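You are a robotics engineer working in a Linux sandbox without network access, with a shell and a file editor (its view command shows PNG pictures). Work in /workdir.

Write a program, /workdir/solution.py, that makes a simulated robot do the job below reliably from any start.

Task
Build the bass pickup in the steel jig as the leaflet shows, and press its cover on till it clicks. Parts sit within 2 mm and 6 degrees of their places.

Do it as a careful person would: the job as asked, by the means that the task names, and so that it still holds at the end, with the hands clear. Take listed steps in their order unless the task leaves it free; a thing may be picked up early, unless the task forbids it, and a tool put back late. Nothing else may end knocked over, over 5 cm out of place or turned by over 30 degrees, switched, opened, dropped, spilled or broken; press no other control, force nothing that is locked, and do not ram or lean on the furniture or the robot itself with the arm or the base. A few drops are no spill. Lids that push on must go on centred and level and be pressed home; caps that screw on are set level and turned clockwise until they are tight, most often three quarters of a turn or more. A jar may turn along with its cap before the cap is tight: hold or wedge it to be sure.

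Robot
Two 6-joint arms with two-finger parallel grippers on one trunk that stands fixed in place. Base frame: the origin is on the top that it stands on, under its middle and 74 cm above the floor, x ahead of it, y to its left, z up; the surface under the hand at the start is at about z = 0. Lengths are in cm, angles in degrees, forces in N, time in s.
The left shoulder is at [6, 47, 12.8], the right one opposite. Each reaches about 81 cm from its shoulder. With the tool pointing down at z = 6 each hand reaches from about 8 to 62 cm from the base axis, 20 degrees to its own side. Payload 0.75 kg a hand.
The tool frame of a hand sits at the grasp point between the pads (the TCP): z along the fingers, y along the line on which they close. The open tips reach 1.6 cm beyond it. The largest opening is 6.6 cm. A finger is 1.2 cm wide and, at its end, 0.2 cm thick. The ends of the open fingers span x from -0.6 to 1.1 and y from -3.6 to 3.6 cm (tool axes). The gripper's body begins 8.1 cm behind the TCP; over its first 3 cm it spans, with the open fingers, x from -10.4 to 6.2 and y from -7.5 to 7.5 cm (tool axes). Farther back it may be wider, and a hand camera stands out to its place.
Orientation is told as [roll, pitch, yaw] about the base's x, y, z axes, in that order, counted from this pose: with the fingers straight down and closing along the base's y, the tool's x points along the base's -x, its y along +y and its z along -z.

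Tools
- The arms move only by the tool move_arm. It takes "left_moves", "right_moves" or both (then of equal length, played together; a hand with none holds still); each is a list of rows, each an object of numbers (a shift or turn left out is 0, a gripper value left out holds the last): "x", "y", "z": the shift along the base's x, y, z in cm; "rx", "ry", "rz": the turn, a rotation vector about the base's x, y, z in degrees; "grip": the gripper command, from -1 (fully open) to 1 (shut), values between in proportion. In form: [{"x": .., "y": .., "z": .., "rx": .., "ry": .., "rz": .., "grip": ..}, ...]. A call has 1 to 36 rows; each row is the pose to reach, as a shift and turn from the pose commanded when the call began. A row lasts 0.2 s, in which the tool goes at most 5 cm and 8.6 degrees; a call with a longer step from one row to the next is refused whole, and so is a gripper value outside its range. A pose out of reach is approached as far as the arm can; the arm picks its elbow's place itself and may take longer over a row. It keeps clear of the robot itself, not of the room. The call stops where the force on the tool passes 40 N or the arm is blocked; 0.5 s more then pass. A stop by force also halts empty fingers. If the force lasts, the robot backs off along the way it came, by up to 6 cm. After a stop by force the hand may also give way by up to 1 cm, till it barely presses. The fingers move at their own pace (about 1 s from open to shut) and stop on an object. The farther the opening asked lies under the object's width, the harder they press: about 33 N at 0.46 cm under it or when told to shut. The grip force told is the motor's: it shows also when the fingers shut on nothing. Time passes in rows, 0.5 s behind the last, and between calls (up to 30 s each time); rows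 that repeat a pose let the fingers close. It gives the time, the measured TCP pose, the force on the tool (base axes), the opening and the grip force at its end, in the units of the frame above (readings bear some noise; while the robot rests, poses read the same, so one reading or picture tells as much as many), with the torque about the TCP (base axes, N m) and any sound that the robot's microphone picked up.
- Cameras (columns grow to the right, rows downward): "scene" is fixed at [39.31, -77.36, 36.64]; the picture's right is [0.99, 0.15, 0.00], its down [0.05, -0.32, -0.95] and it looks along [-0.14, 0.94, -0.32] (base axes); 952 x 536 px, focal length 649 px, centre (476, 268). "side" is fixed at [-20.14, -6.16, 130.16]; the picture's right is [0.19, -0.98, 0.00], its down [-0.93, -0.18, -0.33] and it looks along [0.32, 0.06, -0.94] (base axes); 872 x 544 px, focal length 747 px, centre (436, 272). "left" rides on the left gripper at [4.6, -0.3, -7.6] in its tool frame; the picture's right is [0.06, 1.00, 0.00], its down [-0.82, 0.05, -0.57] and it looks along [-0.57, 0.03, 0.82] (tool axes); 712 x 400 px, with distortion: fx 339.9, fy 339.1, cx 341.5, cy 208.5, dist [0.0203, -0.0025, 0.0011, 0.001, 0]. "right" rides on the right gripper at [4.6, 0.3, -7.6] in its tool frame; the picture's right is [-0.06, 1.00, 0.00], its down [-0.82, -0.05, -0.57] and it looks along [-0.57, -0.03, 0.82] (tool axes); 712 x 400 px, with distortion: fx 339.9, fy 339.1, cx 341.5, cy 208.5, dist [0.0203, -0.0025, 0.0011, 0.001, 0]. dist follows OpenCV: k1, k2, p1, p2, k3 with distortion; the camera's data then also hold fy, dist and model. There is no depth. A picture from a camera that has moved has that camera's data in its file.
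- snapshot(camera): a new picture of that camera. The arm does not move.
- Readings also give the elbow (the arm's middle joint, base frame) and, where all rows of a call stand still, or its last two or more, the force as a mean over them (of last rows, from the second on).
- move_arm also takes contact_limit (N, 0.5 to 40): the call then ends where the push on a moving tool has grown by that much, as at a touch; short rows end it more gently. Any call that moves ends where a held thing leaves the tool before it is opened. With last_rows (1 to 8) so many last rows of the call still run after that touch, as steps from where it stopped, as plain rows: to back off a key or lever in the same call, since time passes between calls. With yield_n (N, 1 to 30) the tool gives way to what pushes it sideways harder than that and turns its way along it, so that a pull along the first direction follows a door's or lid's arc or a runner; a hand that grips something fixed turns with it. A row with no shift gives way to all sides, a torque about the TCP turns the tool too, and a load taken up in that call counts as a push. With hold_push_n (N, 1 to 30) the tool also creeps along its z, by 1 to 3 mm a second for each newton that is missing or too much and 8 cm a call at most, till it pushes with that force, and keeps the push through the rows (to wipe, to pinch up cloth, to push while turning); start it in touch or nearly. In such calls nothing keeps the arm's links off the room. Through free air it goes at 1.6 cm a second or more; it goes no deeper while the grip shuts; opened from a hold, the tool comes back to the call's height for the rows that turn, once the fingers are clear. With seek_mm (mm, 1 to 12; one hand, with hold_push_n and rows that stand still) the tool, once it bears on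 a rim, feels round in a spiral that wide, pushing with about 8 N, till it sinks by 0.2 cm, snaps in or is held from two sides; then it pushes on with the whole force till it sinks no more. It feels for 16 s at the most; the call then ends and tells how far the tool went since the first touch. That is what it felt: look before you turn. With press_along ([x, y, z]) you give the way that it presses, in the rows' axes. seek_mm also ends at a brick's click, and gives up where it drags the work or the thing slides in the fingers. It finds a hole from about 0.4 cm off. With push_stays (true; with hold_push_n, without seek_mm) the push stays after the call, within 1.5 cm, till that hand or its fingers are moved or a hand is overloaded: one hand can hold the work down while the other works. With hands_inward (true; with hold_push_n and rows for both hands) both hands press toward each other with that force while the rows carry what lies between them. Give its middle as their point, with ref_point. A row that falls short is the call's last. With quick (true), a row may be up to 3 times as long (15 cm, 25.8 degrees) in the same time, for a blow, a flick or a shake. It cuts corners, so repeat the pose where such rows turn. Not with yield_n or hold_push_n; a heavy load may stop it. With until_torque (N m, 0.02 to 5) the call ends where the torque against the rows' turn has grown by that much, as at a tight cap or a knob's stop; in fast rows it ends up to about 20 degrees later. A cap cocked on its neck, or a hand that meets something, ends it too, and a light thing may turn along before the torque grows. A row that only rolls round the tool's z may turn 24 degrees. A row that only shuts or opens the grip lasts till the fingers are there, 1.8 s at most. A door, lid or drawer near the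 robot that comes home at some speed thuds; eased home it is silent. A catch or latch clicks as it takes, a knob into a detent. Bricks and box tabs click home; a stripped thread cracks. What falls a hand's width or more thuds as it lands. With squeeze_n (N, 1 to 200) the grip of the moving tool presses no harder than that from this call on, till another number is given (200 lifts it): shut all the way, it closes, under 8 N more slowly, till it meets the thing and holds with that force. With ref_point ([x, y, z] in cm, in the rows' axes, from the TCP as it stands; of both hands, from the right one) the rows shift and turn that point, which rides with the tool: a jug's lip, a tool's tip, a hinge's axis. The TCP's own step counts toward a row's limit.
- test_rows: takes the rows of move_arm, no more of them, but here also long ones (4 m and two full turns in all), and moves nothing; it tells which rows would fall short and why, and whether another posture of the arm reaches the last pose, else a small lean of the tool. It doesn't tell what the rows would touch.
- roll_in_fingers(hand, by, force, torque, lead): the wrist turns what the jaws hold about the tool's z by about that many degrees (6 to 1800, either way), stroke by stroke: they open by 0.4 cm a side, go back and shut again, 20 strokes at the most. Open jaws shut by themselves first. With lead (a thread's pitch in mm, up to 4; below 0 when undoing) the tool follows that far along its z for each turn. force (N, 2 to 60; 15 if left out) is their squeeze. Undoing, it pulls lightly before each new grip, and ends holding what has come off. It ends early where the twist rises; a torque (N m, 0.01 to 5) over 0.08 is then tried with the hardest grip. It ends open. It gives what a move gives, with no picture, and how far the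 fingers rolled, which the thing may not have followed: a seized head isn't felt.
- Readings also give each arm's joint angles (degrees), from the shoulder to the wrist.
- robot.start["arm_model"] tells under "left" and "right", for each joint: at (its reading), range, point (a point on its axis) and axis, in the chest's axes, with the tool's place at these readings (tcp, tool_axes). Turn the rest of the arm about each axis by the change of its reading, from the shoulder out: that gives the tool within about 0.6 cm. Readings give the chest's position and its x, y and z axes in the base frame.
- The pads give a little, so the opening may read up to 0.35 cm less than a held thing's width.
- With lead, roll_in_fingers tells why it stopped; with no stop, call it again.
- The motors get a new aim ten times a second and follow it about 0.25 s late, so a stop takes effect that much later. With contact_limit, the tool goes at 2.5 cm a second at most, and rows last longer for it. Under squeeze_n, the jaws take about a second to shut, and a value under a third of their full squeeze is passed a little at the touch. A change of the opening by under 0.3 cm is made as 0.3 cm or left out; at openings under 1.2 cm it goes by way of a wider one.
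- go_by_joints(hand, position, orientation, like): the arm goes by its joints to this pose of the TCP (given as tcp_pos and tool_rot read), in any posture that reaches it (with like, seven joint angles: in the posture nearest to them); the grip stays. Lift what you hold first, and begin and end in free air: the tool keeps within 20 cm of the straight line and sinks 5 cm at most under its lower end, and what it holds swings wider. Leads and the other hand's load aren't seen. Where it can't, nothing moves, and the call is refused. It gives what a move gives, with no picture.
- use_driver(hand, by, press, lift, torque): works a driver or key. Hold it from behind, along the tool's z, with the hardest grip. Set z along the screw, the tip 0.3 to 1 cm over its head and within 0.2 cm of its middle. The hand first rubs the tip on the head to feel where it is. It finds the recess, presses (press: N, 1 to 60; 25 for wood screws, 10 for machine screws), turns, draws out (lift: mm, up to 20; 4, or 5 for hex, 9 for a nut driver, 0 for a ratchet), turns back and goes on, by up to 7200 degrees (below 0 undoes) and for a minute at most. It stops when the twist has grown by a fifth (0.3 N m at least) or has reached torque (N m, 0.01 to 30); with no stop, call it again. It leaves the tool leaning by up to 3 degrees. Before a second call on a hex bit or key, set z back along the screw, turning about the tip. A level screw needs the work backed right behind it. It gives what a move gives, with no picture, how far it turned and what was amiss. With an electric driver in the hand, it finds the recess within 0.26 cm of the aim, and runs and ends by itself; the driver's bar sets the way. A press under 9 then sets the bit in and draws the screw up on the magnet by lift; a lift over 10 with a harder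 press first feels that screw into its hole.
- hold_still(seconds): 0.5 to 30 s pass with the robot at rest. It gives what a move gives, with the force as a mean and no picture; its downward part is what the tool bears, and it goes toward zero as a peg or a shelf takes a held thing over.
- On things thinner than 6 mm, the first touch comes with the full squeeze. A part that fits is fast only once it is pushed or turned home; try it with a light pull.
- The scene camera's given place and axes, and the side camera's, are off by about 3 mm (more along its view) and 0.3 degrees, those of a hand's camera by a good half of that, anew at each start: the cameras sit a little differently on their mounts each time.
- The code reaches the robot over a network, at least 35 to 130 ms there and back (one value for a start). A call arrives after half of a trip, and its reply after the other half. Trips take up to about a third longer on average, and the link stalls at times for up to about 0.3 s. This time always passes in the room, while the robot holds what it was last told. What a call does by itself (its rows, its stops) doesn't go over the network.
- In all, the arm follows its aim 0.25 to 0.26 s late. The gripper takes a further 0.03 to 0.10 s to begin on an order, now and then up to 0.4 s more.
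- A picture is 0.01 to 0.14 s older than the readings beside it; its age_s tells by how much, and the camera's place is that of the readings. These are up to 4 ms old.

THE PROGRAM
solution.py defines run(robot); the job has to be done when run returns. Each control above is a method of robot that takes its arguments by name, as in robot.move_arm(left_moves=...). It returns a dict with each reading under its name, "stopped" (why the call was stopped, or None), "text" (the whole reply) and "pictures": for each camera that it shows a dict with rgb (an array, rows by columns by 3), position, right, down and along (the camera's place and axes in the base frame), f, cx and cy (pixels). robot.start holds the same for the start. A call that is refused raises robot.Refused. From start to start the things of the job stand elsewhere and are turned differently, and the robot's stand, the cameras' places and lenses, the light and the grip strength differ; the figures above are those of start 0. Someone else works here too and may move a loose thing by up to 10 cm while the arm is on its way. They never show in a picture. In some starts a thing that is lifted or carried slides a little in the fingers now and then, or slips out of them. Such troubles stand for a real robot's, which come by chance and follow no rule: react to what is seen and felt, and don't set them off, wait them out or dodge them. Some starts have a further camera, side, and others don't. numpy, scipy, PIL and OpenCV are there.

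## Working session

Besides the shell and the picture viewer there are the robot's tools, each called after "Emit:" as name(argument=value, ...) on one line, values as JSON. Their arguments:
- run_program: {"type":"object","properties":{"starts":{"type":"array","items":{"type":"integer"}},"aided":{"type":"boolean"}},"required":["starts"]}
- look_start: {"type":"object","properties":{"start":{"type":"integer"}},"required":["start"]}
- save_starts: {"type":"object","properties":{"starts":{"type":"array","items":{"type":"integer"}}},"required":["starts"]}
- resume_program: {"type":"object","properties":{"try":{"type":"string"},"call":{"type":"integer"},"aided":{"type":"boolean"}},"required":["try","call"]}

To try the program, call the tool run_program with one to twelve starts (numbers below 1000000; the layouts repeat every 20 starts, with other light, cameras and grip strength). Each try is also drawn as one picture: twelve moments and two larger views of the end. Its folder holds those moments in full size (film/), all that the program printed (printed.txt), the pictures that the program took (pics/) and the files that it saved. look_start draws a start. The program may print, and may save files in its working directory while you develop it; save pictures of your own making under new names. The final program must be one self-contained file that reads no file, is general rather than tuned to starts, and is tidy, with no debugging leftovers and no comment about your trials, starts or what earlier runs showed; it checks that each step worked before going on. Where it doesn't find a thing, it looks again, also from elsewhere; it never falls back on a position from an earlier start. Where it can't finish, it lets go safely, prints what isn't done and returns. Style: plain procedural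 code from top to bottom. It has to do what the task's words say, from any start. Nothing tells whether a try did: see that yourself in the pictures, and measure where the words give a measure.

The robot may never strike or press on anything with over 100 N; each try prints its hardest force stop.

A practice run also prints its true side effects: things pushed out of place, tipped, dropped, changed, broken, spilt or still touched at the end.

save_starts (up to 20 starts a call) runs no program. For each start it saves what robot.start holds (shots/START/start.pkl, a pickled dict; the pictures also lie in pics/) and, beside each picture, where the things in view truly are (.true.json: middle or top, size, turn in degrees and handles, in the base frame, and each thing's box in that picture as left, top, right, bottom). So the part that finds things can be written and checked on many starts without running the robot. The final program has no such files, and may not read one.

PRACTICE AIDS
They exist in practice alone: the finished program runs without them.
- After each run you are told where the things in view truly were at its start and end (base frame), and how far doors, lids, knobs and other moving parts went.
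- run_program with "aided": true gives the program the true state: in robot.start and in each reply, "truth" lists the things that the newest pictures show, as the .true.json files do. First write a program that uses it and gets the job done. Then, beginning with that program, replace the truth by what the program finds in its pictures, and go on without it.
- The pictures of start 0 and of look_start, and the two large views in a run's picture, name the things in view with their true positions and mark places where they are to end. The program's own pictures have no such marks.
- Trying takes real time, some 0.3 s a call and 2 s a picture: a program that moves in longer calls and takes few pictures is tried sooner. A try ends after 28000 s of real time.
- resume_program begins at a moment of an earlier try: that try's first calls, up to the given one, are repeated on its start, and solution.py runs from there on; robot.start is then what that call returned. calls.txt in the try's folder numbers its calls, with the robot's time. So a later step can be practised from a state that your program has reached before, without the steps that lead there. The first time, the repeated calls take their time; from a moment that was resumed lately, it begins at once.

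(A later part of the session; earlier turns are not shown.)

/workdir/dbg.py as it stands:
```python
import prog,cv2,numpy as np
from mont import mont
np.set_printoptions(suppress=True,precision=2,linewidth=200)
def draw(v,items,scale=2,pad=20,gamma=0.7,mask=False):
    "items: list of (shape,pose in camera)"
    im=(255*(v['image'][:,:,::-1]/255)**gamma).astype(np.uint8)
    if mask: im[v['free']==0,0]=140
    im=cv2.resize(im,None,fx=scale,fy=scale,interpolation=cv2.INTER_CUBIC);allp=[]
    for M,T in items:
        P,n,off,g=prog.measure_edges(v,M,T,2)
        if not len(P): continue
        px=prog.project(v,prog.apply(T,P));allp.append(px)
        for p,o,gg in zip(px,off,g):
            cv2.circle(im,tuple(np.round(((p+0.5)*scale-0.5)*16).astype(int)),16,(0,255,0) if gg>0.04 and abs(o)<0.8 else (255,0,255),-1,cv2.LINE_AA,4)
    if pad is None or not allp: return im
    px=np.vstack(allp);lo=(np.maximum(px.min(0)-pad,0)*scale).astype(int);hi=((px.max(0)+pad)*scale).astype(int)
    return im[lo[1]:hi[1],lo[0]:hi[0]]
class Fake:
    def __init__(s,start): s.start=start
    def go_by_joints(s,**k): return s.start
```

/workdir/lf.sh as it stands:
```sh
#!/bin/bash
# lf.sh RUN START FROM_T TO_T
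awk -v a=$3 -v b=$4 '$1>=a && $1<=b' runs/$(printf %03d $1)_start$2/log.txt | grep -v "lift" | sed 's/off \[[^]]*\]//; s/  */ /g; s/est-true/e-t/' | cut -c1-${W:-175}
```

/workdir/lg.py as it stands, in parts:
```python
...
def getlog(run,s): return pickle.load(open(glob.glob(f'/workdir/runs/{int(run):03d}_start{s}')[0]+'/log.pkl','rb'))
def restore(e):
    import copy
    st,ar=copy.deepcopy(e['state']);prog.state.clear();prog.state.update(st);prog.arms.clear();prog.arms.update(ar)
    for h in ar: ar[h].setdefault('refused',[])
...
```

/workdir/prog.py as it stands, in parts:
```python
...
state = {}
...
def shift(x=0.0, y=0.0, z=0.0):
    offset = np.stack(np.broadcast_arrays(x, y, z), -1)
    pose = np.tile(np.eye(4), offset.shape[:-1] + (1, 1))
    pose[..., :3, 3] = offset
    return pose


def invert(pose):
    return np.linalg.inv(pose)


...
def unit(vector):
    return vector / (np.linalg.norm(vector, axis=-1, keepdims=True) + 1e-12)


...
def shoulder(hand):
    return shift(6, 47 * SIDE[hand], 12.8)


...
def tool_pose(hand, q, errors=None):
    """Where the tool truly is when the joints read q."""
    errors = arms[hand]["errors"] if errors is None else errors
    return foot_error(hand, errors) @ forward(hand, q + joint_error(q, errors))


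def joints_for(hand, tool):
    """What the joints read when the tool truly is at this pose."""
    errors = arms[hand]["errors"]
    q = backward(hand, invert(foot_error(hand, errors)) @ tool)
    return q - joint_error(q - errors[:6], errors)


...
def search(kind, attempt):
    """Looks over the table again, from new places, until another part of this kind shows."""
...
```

```bash
cd /workdir; ./lf.sh 33 34 405 650 | grep -v "settle\|again" | sed 's/pinch[^]]*]//' | cut -c1-150; ./lf.sh 33 34 840 868| cut -c1-150; python3 lg.py 33 34 2:200:20:500:260 79 90 103 110 141 142
```

```text
 423 #210 v72 picked left w 0.81  axis [-0.41 0. -0.91] q [74. 49. 54. 25. 72. 95.]
 428 #212 v73 held mm [ 0.4 -0. -0. ] deg [-0. -0. 0.] sh 0.64/53  w 0.81
 428 #212 v73 aim side 2.20 h 2.05 work [-0. 0.1 -0.4] sh 0.68/129 | e-t [-0.2 0.1 -0.3] tilt 1/0 F [4.2, -5.9, -1.6]
 434 #216 v74 aim side 0.18 h 1.73 work [-0.1 0.1 -0. ] sh 0.82/150 | e-t [-0.2 0.1 -0.4] tilt 0/1 F [-3.9, 4.0, -1.8]
 437 #219 v75 aim side 0.10 h 1.83 work [-0. 0.3 0.2] sh 0.84/149 | e-t [-0.2 0.1 -0.3] tilt 0/1 F [-1.9, 2.4, -1.2]
 440 #221 v76 aim side 0.12 h 1.15 work [-0.2 0.2 0.1] sh 0.84/146 | e-t [-0.2 0. -0.3] tilt 0/1 F [-3.9, 1.7, -0.5]
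 443 #223 v77 aim side 0.39 h 1.19 work [-0.3 0.9 0.3] sh 0.84/153 | e-t [-0.2 0. -0.3] tilt 1/2 F [3.3, -2.0, 2.2]
 446 #224 v77 lowered None
 448 #226 v78 held mm [-0.4 0. -0. ] deg [-0. 0. -0.] sh 0.62/55  w 0.81
 448 #226 v78 aim side 2.02 h 2.98 work [-0.7 0.1 -0.7] sh 0.76/150 | e-t [-0.2 -0. -0.4] tilt 1/1 F [4.1, -2.7, 1.5]
 453 #229 v79 aim side 0.10 h 1.85 work [ 0. 0. -0.1] sh 0.83/148 | e-t [-0.2 -0. -0.4] tilt 0/1 F [-6.6, 6.4, -3.3]
 456 #231 v80 aim side 0.23 h 1.15 work [-0.2 0.2 0.3] sh 0.84/152 | e-t [-0.2 0. -0.3] tilt 0/1 F [-1.0, 1.7, -0.1]
 459 #232 v80 lowered None
 461 #234 v81 held mm [ 0.1 -0. 0. ] deg [-0. 0. -0.] sh 0.69/55  w 0.81
 461 #234 v81 aim side 2.08 h 2.95 work [-0.6 -0.4 -0.6] sh 0.78/150 | e-t [-0.2 0. -0.3] tilt 0/1 F [0.5, -2.0, 0.7]
 467 #238 v82 aim side 0.16 h 1.64 work [-0. 0.2 -0.2] sh 0.85/149 | e-t [-0.2 0.1 -0.4] tilt 0/1 F [-4.8, 5.4, -1.8]
 469 #240 v83 aim side 0.02 h 1.71 work [-0.1 0.2 0.1] sh 0.84/147 | e-t [-0.2 0. -0.4] tilt 0/1 F [-4.7, 2.7, -1.8]
 472 #242 v84 aim side 0.20 h 1.15 work [-0.4 0.2 0. ] sh 0.84/147 | e-t [-0.2 -0. -0.3] tilt 0/1 F [-2.4, 2.1, 0.9]
 475 #243 v84 lowered None
 478 #245 v85 held mm [ 0. -0. 0.] deg [-0. 0. 0.] sh 0.63/55  w 0.81
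 478 #245 v85 aim side 2.00 h 2.95 work [-0.5 -0.3 -0.6] sh 0.77/143 | e-t [-0.2 0. -0.3] tilt 0/1 F [-0.2, 3.0, 0.1]
 484 #249 v86 aim side 0.11 h 1.74 work [-0.3 0.2 0. ] sh 0.85/149 | e-t [-0.2 0.1 -0.4] tilt 0/1 F [-3.1, 3.0, -0.4]
 487 #252 v87 aim side 0.18 h 1.74 work [-0.3 0.2 0.1] sh 0.88/148 | e-t [-0.2 -0. -0.4] tilt 0/1 F [-2.1, 2.6, -0.7]
 490 #255 v88 aim side 0.09 h 1.78 work [-0. -0. 0.1] sh 0.83/159 | e-t [-0.2 0. -0.3] tilt 0/1 F [-2.3, 2.8, -1.3]
 493 #257 v89 aim side 0.13 h 1.04 work [-0.3 0.3 -0. ] sh 0.81/148 | e-t [-0.2 0. -0.4] tilt 0/1 F [-2.1, 0.5, 1.4]
 493 #257 v89 lowered 1.0408467732645974
 503 #262 v90 hole [-2.7 1.18] True
 503 #262 v90 PART pole 1
 530 #274 v92 picked left w 0.81  axis [-0.27 0. -0.96] q [ 72. 50. 47. -8. 68. -153.]
 545 #280 v93 held mm [-0.7 0.1 0. ] deg [ 0. -0. -0.] sh 0.86/46  w 0.81
 545 #280 v93 aim side 2.42 h 2.34 work [-0.7 -0.5 -1. ] sh 0.61/209 | e-t [-0.2 0. -0.1] tilt 0/0 F [1.5, -1.9, -0.3]
 551 #284 v94 aim side 0.07 h 1.70 work [-0. 0.1 -0.4] sh 0.65/193 | e-t [-0.2 0.1 -0.1] tilt 0/1 F [-5.0, 6.1, -1.1]
 554 #286 v95 aim side 0.27 h 1.23 work [-0.2 0. -0.2] sh 0.69/187 | e-t [-0.2 0.1 -0.1] tilt 1/1 F [0.1, 0.4, 2.4]
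 558 #287 v95 lowered None
 560 #289 v96 held mm [-0. 0. 0.] deg [ 0. -0. -0.] sh 0.83/46  w 0.81
 560 #289 v96 aim side 2.06 h 2.91 work [-0.1 -0.2 -0.7] sh 0.64/198 | e-t [-0.2 0.1 -0.1] tilt 0/1 F [-1.3, 2.1, 1.0]
 565 #292 v97 aim side 0.10 h 1.88 work [ 0.3 -0.1 -0.6] sh 0.72/192 | e-t [-0.2 0.1 -0.2] tilt 0/0 F [-7.7, 7.7, -2.9]
 569 #294 v98 aim side 0.35 h 1.19 work [ 0. 0.1 -0.7] sh 0.76/181 | e-t [-0.2 0. -0.2] tilt 1/1 F [-1.1, 0.1, 2.6]
 571 #295 v98 lowered None
 574 #297 v99 held mm [ 0. -0. 0.] deg [ 0. -0. -0.] sh 0.86/46  w 0.81
 574 #297 v99 aim side 2.01 h 2.92 work [-0.2 0.1 -0.3] sh 0.73/193 | e-t [-0.2 -0. -0.1] tilt 1/1 F [-0.1, 0.0, 1.6]
 580 #301 v100 aim side 0.17 h 1.87 work [ 0.4 -0.1 -0.4] sh 0.74/190 | e-t [-0.2 0. -0.1] tilt 0/1 F [1.2, -1.1, 2.8]
 583 #304 v101 aim side 0.05 h 1.77 work [ 0.2 -0.2 -0.4] sh 0.76/195 | e-t [-0.2 0.1 -0.2] tilt 0/0 F [1.0, -0.7, 0.9]
 586 #306 v102 aim side 0.07 h 0.81 work [ 0.1 0. -0.1] sh 0.72/189 | e-t [-0.2 -0. -0.1] tilt 0/0 F [0.6, -1.3, 1.4]
 586 #306 v102 lowered 0.8091273846514593
 596 #311 v103 hole [-0.9 1.18] True
 596 #311 v103 PART pole 2
 613 #319 v105 picked left w 0.81  axis [-0.4 0. -0.91] q [ 68. 54. 42. 11. 61. 153.]
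 619 #321 v106 held mm [-0.1 -0. 0. ] deg [-0. -0. 0.] sh 0.67/55  w 0.81
 619 #321 v106 aim side 2.28 h 2.08 work [ 0.2 0.1 -0.1] sh 0.76/221 | e-t [-0.2 -0. -0.3] tilt 0/1 F [3.5, -4.0, -1.4]
 625 #325 v107 aim side 0.19 h 1.93 work [ 0.1 -0.1 0.9] sh 0.68/180 | e-t [-0.2 0.1 -0.3] tilt 1/1 F [-0.4, 0.1, 0.1]
 629 #328 v108 aim side 0.04 h 1.81 work [-0.3 -0. 0.6] sh 0.66/178 | e-t [-0.3 0. -0.3] tilt 0/1 F [0.3, 0.0, 0.9]
 632 #330 v109 aim side 0.11 h 0.98 work [ 0.2 0.2 -0. ] sh 0.62/203 | e-t [-0.3 -0. -0.3] tilt 0/1 F [2.8, -4.2, 1.7]
 632 #330 v109 lowered 0.9786545092466916
 642 #335 v110 hole [0.9 1.18] True
 642 #335 v110 PART pole 3
 840 #437 v137 picked left w 0.81 pinch [-0.01 0. 1.39] axis [-0.14 0. -0.99] q [71. 32. 83. 8. 68. 66.]
 848 #440 v138 held mm [ 0.8 0.1 -0. ] deg [ 0. -0. -0.] sh 0.83/46 pinch [-0.09 -0.01 1.39] w 0.81
 848 #440 v138 aim side 2.23 h 2.58 work [-0.3 0.6 -1. ] sh 0.61/286 | e-t [-0.3 0.2 -0.2] tilt 0/0 F [-1.9, 2.7, -0.5]
 852 #441 v138 settle mm [ 0.1 0.6 -0.2] [-0. -0.2 -0.2]
 852 #442 v139 aim side 0.08 h 1.76 work [-0. 0.2 -0.9] sh 0.63/245 | e-t [-0.2 0.2 -0.2] tilt 1/1 F [0.0, 0.0, 0.7]
 856 #444 v140 aim side 0.13 h 1.12 work [-0.3 -0.1 -0.8] sh 0.65/247 | e-t [-0.2 0.1 -0.2] tilt 0/1 F [0.0, 1.2, 8.7]
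 856 #444 v140 lowered 1.1150549192572328
 867 #449 v141 hole [ 2.7 -1.18] False
```

View /workdir/tmp/v.png

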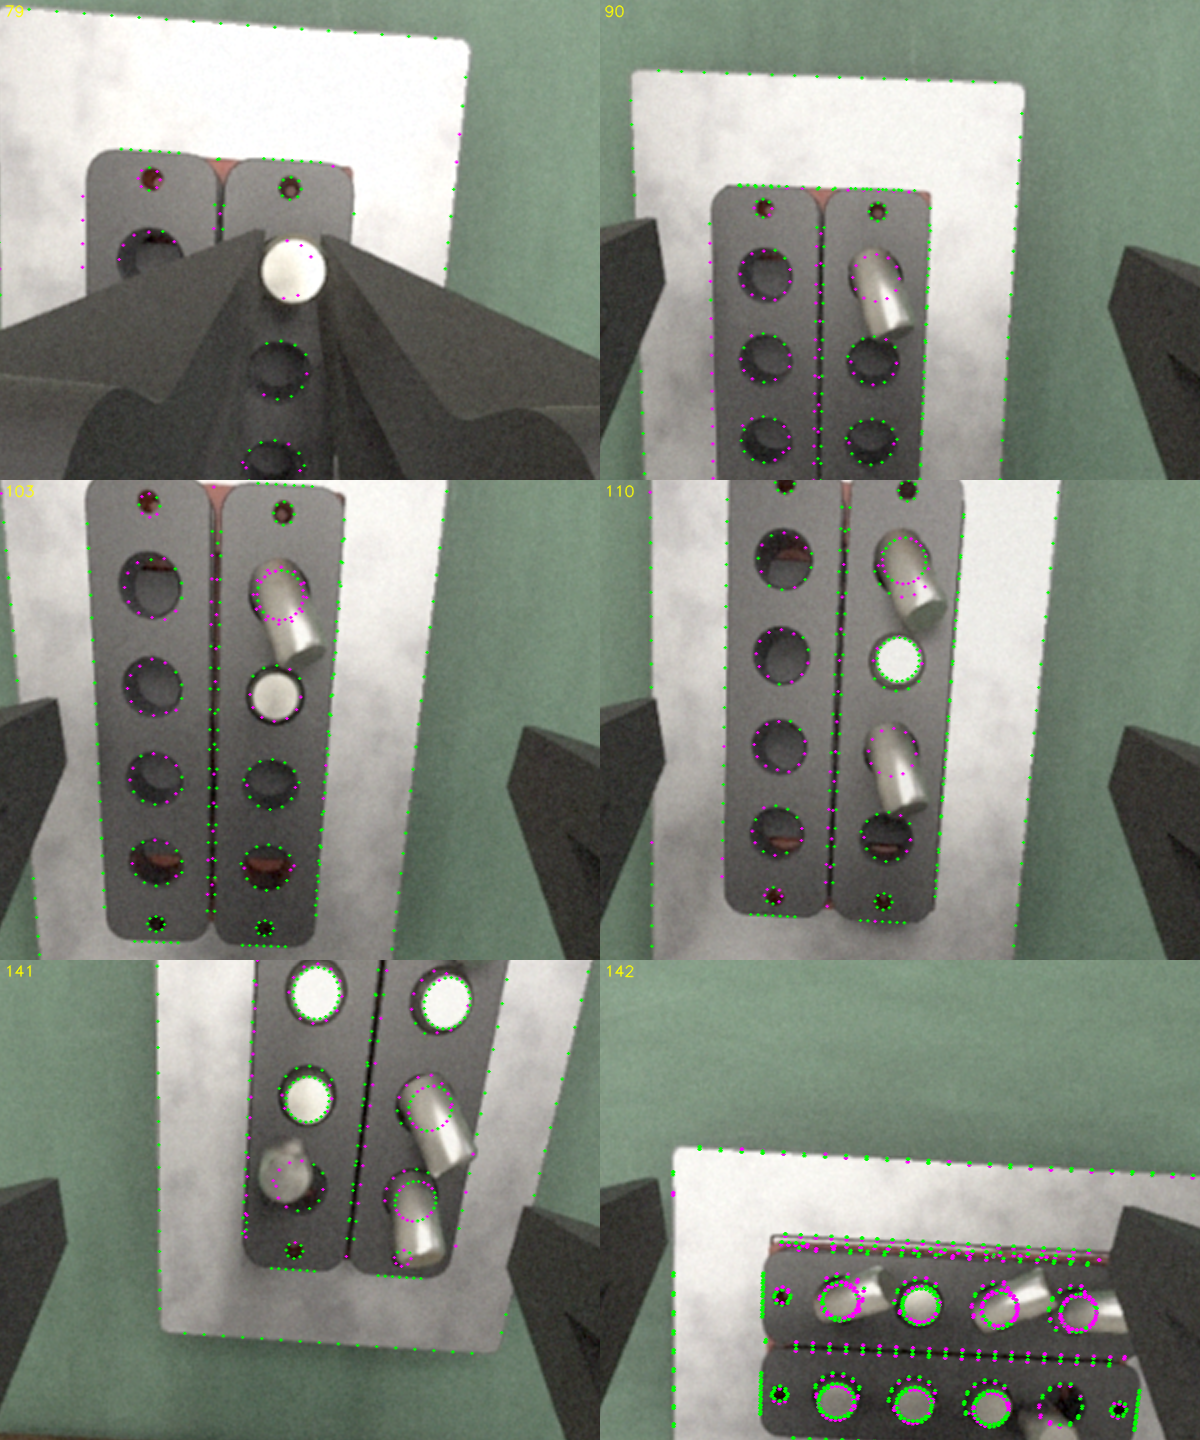

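```bash
cd /workdir; cat > t51.py <<'EOF'
from lg import *
from prog import *
import re
np.set_printoptions(suppress=True,precision=2,linewidth=200)
rows=[]
for f in sorted(glob.glob('runs/03[23]*/log.txt')):
    run,s=int(f[5:8]),int(f[14:-8]);T=open(f).read().split('\n');L=getlog(run,s)
    for i,l in enumerate(T):
        if 'lift' in l and 'aim side' in T[i-1] and any('aim' in x for x in T[i+1:i+3]):
            k=int(l.split()[2][1:]);a,b=L[k],L[k+1]
            if b['call']-a['call']!=2: continue
            restore(b);h,kind,g=state['held'];nxt=[x for x in T[i+1:i+3] if 'aim' in x][0]
            side0,h0=map(float,re.search(r'side (\S+) h (\S+)',T[i-1]).groups());side1,h1=map(float,re.search(r'side (\S+) h (\S+)',nxt).groups())
            p0,p1=[(tool_pose(h,e['q'])@invert(g)) for e in (a,b)]
            d=(p1-p0)[:3,3];r=unit(np.append(p0[:2,3]-shoulder(h)[:2,3],0));t=np.cross([0,0,1],r)
            want=joints_for(h,shift(z=d[2])@tool_pose(h,a['q']))-a['q']
            rows.append((run,s,k,kind,h,side0,side1,h0,h1,d@r,d@t,a['q'],want,b['q']-a['q']-want,a['state'][1][h]['way'],a['state'][1][h]['lead'],b['state'][1][h]['way']))
    del L
pickle.dump(rows,open('tmp/drift.pkl','wb'))
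A=np.array([r[5:11] for r in rows]);print(len(A),'side after',np.percentile(A[:,1],[50,75,90,95]),'radial',A[:,4].mean(),A[:,4].std(),'tang',A[:,5].mean(),A[:,5].std())
for r in rows:
    if r[6]>0.19: print(r[1],r[2],r[3],r[4][0],'%.2f>%.2f h%.2f rad %.2f tan %.2f'%(r[5],r[6],r[8],r[9],r[10]),r[11].round(0)[:3],'want',r[12][[1,2,4]],'err',r[13],'way',r[14][[0,2,4]])
EOF
python3 t51.py
```

```text
282 side after [0.07 0.13 0.24 0.28] radial 0.055785241275525636 0.11743368492482657 tang -0.0003520178225109933 0.05530597262085691
13 57 coil l 0.04>0.24 h0.73 rad 0.19 tan 0.04 [ 74.  10. 110.] want [ 0.38  0.33 -0.7 ] err [ 0.04 -0.02  0.1  -0.2  -0.65  0.18] way [-1. -1. -1.]
13 64 pole r 0.04>inf h1.11 rad 0.12 tan -0.05 [73. 30. 81.] want [ 0.44  0.51 -0.87] err [-0.14 -0.    0.14  0.42 -0.43 -0.17] way [-1. -1.  1.]
13 69 pole r 0.03>0.24 h1.33 rad 0.24 tan -0.08 [73. 30. 81.] want [ 0.32  0.38 -0.63] err [-0.11  0.21 -0.25  0.27 -0.28 -0.2 ] way [-1. -1.  1.]
13 120 pole r 0.05>0.25 h1.30 rad 0.23 tan 0.07 [74. 30. 84.] want [ 0.43  0.36 -0.69] err [ 0.29  0.14 -0.16 -0.5  -0.64  1.17] way [ 1. -1. -1.]
16 82 pole r 0.07>0.28 h1.33 rad 0.24 tan -0.05 [72. 24. 91.] want [ 0.38  0.34 -0.62] err [-0.15  0.16 -0.06  0.6  -0.42 -0.64] way [-1. -1. -1.]
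16 85 pole r 0.06>0.34 h1.36 rad 0.32 tan 0.05 [72. 24. 91.] want [ 0.36  0.33 -0.6 ] err [-0.07  0.17 -0.    0.86 -0.68 -1.09] way [-1. -1.  1.]
16 91 pole l 0.06>0.23 h1.30 rad 0.30 tan -0.01 [ 74.  16. 100.] want [ 0.4   0.4  -0.78] err [ 0.03  0.25 -0.3   0.1  -0.36 -0.04] way [ 1. -1. -1.]
16 100 pole l 0.01>0.29 h1.25 rad 0.28 tan 0.06 [ 70.   7. 119.] want [ 0.57  0.35 -0.77] err [-0.24  0.36 -0.23  1.29 -0.21 -1.85] way [-1. -1. -1.]
16 104 pole l 0.07>0.39 h1.25 rad 0.37 tan 0.13 [ 70.   7. 119.] want [ 0.62  0.38 -0.82] err [ 0.02  0.44 -0.51 -0.09 -0.38  0.45] way [-1. -1. -1.]
16 107 pole l 0.02>0.25 h1.26 rad 0.24 tan -0.03 [ 70.   7. 119.] want [ 0.5   0.31 -0.67] err [ 0.09  0.29 -0.32  0.19 -0.18 -0.08] way [-1. -1.  1.]
16 149 cover l 0.09>0.26 h2.25 rad 0.30 tan 0.01 [ 75.   8. 111.] want [ 0.19  0.18 -0.36] err [-0.15  0.13  0.09  0.5  -0.94 -0.52] way [-1. -1.  1.]
16 154 cover l 0.09>0.21 h1.76 rad -0.18 tan -0.18 [ 75.   8. 112.] want [ 0.81  0.73 -1.53] err [ 0.05  0.02 -0.22  0.36  0.84 -0.51] way [-1.  1. -1.]
16 162 cover l 0.07>0.21 h0.91 rad 0.27 tan -0.02 [ 75.  10. 112.] want [ 0.42  0.34 -0.76] err [-0.06  0.22 -0.14  0.32 -0.53 -0.3 ] way [ 1. -1. -1.]
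6 50 coil l 0.08>0.38 h0.74 rad 0.29 tan -0.05 [ 75.  17. 103.] want [ 0.37  0.28 -0.63] err [-0.4   0.17  0.16  2.11 -0.9  -2.02] way [-1. -1.  1.]
8 67 pole l 0.07>0.30 h1.28 rad 0.21 tan -0.14 [55. 18. 97.] want [ 0.41  0.43 -0.83] err [ 0.06  0.17 -0.17  0.39 -0.3  -0.05] way [ 1. -1.  1.]
8 87 pole l 0.11>inf h0.69 rad -0.03 tan -0.15 [ 52.  13. 107.] want [ 0.89  0.72 -1.51] err [ 0.12  0.1  -0.22  0.01  0.42  0.17] way [ 1. -1.  1.]
8 150 cover r 0.07>0.25 h2.29 rad 0.19 tan 0.11 [63. 44. 52.] want [ 0.09  0.41 -0.5 ] err [ 0.15 -0.37  0.82 -0.08 -1.29 -0.2 ] way [ 1. -1.  1.]
21 75 pole r 0.10>0.29 h1.35 rad 0.19 tan 0.05 [69. 45. 48.] want [ 0.16  0.95 -1.11] err [-0.06 -0.41  0.86  0.3  -1.29 -0.34] way [-1. -1.  1.]
24 58 pole l 0.05>0.24 h1.16 rad 0.22 tan -0.04 [72. 24. 86.] want [ 0.39  0.51 -0.9 ] err [-0.03  0.15 -0.2   0.22 -0.3  -0.03] way [-1. -1.  1.]
24 73 pole r 0.05>0.24 h1.31 rad 0.31 tan -0.04 [74. 30. 76.] want [ 0.29  0.48 -0.77] err [-0.12  0.03  0.04  0.21 -0.85 -0.29] way [-1. -1.  1.]
24 90 pole r 0.01>0.35 h1.33 rad 0.37 tan 0.00 [ 67.  17. 101.] want [ 0.29  0.25 -0.53] err [ 0.11  0.11  0.16  0.13 -1.32 -0.2 ] way [ 1. -1.  1.]
25 71 pole r 0.10>0.24 h1.28 rad 0.17 tan -0.05 [64. 35. 69.] want [ 0.26  0.51 -0.77] err [-0.01  0.13 -0.24 -0.11 -0.16 -0.06] way [-1. -1. -1.]
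30 91 pole r 0.01>0.24 h1.32 rad 0.18 tan 0.04 [56. 44. 53.] want [ 0.19  0.64 -0.82] err [-0.01 -0.28  0.66  0.25 -1.11  0.07] way [-1. -1. -1.]
30 111 pole r 0.05>0.26 h1.29 rad 0.20 tan -0.10 [57. 46. 51.] want [ 0.14  0.41 -0.54] err [ 0.14 -0.06  0.18 -0.59 -0.81  0.37] way [ 1.  1. -1.]
30 123 pole l 0.03>0.20 h1.20 rad 0.27 tan 0.01 [48. 22. 90.] want [ 0.41  0.49 -0.89] err [-0.08  0.04  0.01  0.24 -0.69 -0.08] way [ 1.  1. -1.]
31 52 coil l 0.06>0.56 h0.72 rad 0.52 tan 0.10 [ 57.  19. 100.] want [ 0.35  0.27 -0.59] err [ 0.48  0.02  0.32 -1.13 -2.24  1.1 ] way [ 1. -1.  1.]
31 99 pole r 0.06>0.22 h1.19 rad 0.23 tan -0.01 [59. 29. 80.] want [ 0.43  0.6  -1.01] err [-0.01  0.06  0.    0.11 -0.62  0.38] way [-1.  1. -1.]
32 74 pole r 0.07>0.26 h1.33 rad 0.22 tan -0.01 [69. 30. 76.] want [ 0.34  0.56 -0.9 ] err [-0.19 -0.01  0.09  0.47 -0.67 -0.5 ] way [-1. -1.  1.]
32 77 pole r 0.02>0.23 h1.32 rad 0.22 tan -0.01 [69. 30. 77.] want [ 0.35  0.56 -0.91] err [-0.12  0.42 -0.72  0.27  0.28 -0.23] way [-1.  1. -1.]
32 87 pole r 0.07>0.28 h1.28 rad 0.24 tan -0.06 [69. 29. 80.] want [ 0.25  0.33 -0.57] err [ 0.06 -0.04  0.2  -0.24 -0.92  0.19] way [ 1. -1. -1.]
32 109 pole r 0.04>0.34 h1.37 rad 0.37 tan -0.06 [66. 31. 74.] want [ 0.29  0.49 -0.78] err [ 0.07  0.32 -0.5  -0.29 -0.39  0.6 ] way [ 1.  1. -1.]
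32 135 pole r 0.08>0.26 h1.33 rad 0.25 tan 0.03 [68. 39. 61.] want [ 0.21  0.54 -0.75] err [ 0.16 -0.01  0.09 -0.3  -0.74  0.26] way [-1.  1. -1.]
34 34 plate l 0.09>0.34 h0.33 rad 0.25 tan -0.02 [56. 20. 98.] want [ 0.29  0.22 -0.5 ] err [ 0.04  0.01 -0.02 -0.04 -0.65  0.27] way [-1. -1.  1.]
34 79 pole l 0.10>0.23 h1.15 rad 0.19 tan 0.06 [ 51.   9. 113.] want [ 0.7   0.51 -1.12] err [-0.08  0.33 -0.48  0.01  0.22 -0.4 ] way [-1. -1.  1.]
34 83 pole l 0.02>0.20 h1.15 rad 0.21 tan 0.04 [ 51.   9. 113.] want [ 0.6   0.43 -0.94] err [ 0.03  0.12 -0.06  0.1  -0.51  0.03] way [-1. -1.  1.]
34 94 pole l 0.07>0.27 h1.23 rad 0.22 tan 0.08 [ 52.   9. 110.] want [ 0.45  0.39 -0.81] err [-0.41  0.29 -0.28  0.87 -0.06 -1.56] way [-1. -1.  1.]
34 97 pole l 0.10>0.35 h1.19 rad 0.30 tan 0.04 [ 52.   9. 110.] want [ 0.68  0.6  -1.25] err [-0.3   0.38 -0.41  0.74 -0.1  -1.06] way [-1. -1.  1.]
35 47 bar l 0.08>0.28 h0.59 rad 0.14 tan -0.05 [61. 22. 95.] want [ 0.23  0.2  -0.43] err [ 0.19 -0.83  1.4  -0.29 -2.27  0.07] way [-1.  1.  1.]
37 58 pole r 0.09>0.28 h1.25 rad 0.25 tan 0.01 [72. 25. 85.] want [ 0.37  0.5  -0.87] err [-0.01 -0.07  0.2   0.12 -0.89 -0.03] way [-1. -1.  1.]
37 61 pole r 0.03>0.25 h1.25 rad 0.25 tan -0.01 [72. 25. 85.] want [ 0.38  0.51 -0.89] err [-0.04 -0.05  0.17  0.14 -0.85 -0.27] way [-1. -1. -1.]
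37 105 pole r 0.09>0.53 h1.42 rad 0.54 tan -0.00 [69. 24. 91.] want [ 0.18  0.17 -0.34] err [ 0.18  0.12  0.26 -0.08 -1.97  0.25] way [ 1. -1. -1.]
```

```bash
cd /workdir; cat > t52.py <<'EOF'
import glob,re,numpy as np
for f in sorted(glob.glob('runs/03[23]*/log.txt')):
    L=open(f).read().split('\n');kind=None;out=[]
    for i,l in enumerate(L):
        if 'PART' in l: kind=l.split()[-2]
        if 'picked' in l and kind=='pole' and i+2<len(L) and 'aim' in L[i+2]:
            m=re.search(r'work \[(.*?)\].*est-true \[(.*?)\]',L[i+2]);q=re.search(r' q \[(.*?)\]',l).group(1).split()
            out.append('%s%d:%.1f'%(l.split()[4][0],float(q[2]),float(m.group(2).split()[2])-float(m.group(1).split()[2])/10))
    print(f[5:-8],' '.join(out))
EOF
python3 t52.py; ./lf.sh 33 34 405 425;  ./lf.sh 33 34 596 614; head -1 runs/033_start34/log.txt | cut -c1-250
```

```text
032_start13 r110:0.1 r117:-0.0 r111:0.1 l63:0.1 r140:0.2 r123:0.1 r142:0.0 r127:0.0
032_start16 r137:0.1 r100:-0.0 r140:0.1 l59:-0.0 l58:-0.1 l48:0.0 l55:0.0 r146:0.1 r150:0.0 r145:0.0
032_start6 l59:-0.1 r99:0.1 r133:0.1 r58:-0.1 r144:0.1 r149:0.1 r150:-0.1 r113:0.1 r142:0.1
032_start8 l57:0.1 l56:0.0 l52:0.0 r114:0.2 r139:0.2 r109:0.1 r79:0.0 r81:0.2
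033_start20 r90:0.1 r110:0.2 r90:0.1 r100:-0.0 r76:0.1 r144:-0.1 r128:0.1 r136:0.0
033_start21 r112:0.1 r88:0.2 r122:0.1 r93:0.1 r99:0.1 r132:0.1 r55:0.1 r134:0.1
033_start22 l56:0.0 r87:0.1 r118:-0.0 r66:0.1 r114:0.0 r119:-0.0 r127:-0.0 r141:-0.0
033_start24 l52:-0.2 l54:0.0 r126:-0.0 r147:-0.1 r138:0.1 r104:0.0 r130:-0.0 r70:0.0
033_start25 r109:0.0 r113:0.2 r93:0.0 r132:-0.0 r141:0.1 r143:0.2 r143:0.2 r90:0.0
033_start30 r80:0.1 r59:0.0 r84:0.1 r120:-0.0 r132:0.1 r123:0.1 r89:0.2 l73:-0.1
033_start31 l58:-0.1 l51:-0.1 l55:0.0 r106:0.2 r125:0.1 r133:0.1 r128:-0.0 r136:0.0
033_start32 r121:0.2 r131:0.0 r128:0.1 r117:0.2 r108:0.1 r85:0.2 r105:0.1 r53:-0.0
033_start34 l54:-0.3 l47:0.0 l42:-0.3 l45:-0.4 l55:-0.0 l59:-0.0 l48:-0.2 l83:-0.1
033_start35 
033_start37 r125:0.0 r118:-0.1 r105:0.0 r128:-0.1 r144:0.2 r120:0.1 r143:0.1 r55:0.0
033_start38 r127:0.1 r107:-0.0 r143:0.1 r138:0.1 r149:0.0 r90:0.1 r92:0.1 r113:0.1
 409 #202 v71 again 0.17 pole [ 13.94 -10.93 0.97] sh 0.00/0 | e-t [-0.2 -0.1 0.1] tilt 0/0
 412 #204 v72 again 0.02 pole [ 13.94 -10.91 0.98] sh 0.00/0 | e-t [-0.2 -0.1 0.1] tilt 0/0
 421 #209 v72 settle mm [0.4 0.2 1. ] [ 0.1 0. -0. ]
 423 #210 v72 picked left w 0.81 pinch [-0.05 0. 1.29] axis [-0.41 0. -0.91] q [74. 49. 54. 25. 72. 95.]
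 596 #311 v103 hole [-0.9 1.18] True
 596 #311 v103 PART pole 2
 602 #313 v104 again 0.03 pole [ 27.97 -15.2 1.83] sh 0.00/0 | e-t [-0.1 -0.1 0. ] tilt 0/0
 606 #315 v105 again 0.03 pole [ 27.96 -15.17 1.84] sh 0.00/0 | e-t [-0.1 -0.1 0. ] tilt 0/0
 611 #318 v105 settle mm [0.3 0.4 1.1] [-0.1 -0.1 0.3]
 613 #319 v105 picked left w 0.81 pinch [-0.04 0. 1.28] axis [-0.4 0. -0.91] q [ 68. 54. 42. 11. 61. 153.]
 142 #75 v29 survey jig [29.78 13.02 90.28] leaflet [47.8 -8.5 35.8] [(array([31.53, 33.54]), 1, array([12.53,  8.59])), (array([31.88, -7.5 ]), 90, array([ 8.62, 12.5 ]))] [8, 6] co[ 34.9 -12.4   2.3]0.95 pl[42.8 34.4  1.4]0.86 co[29.8 33.6  1.6]0.9
```

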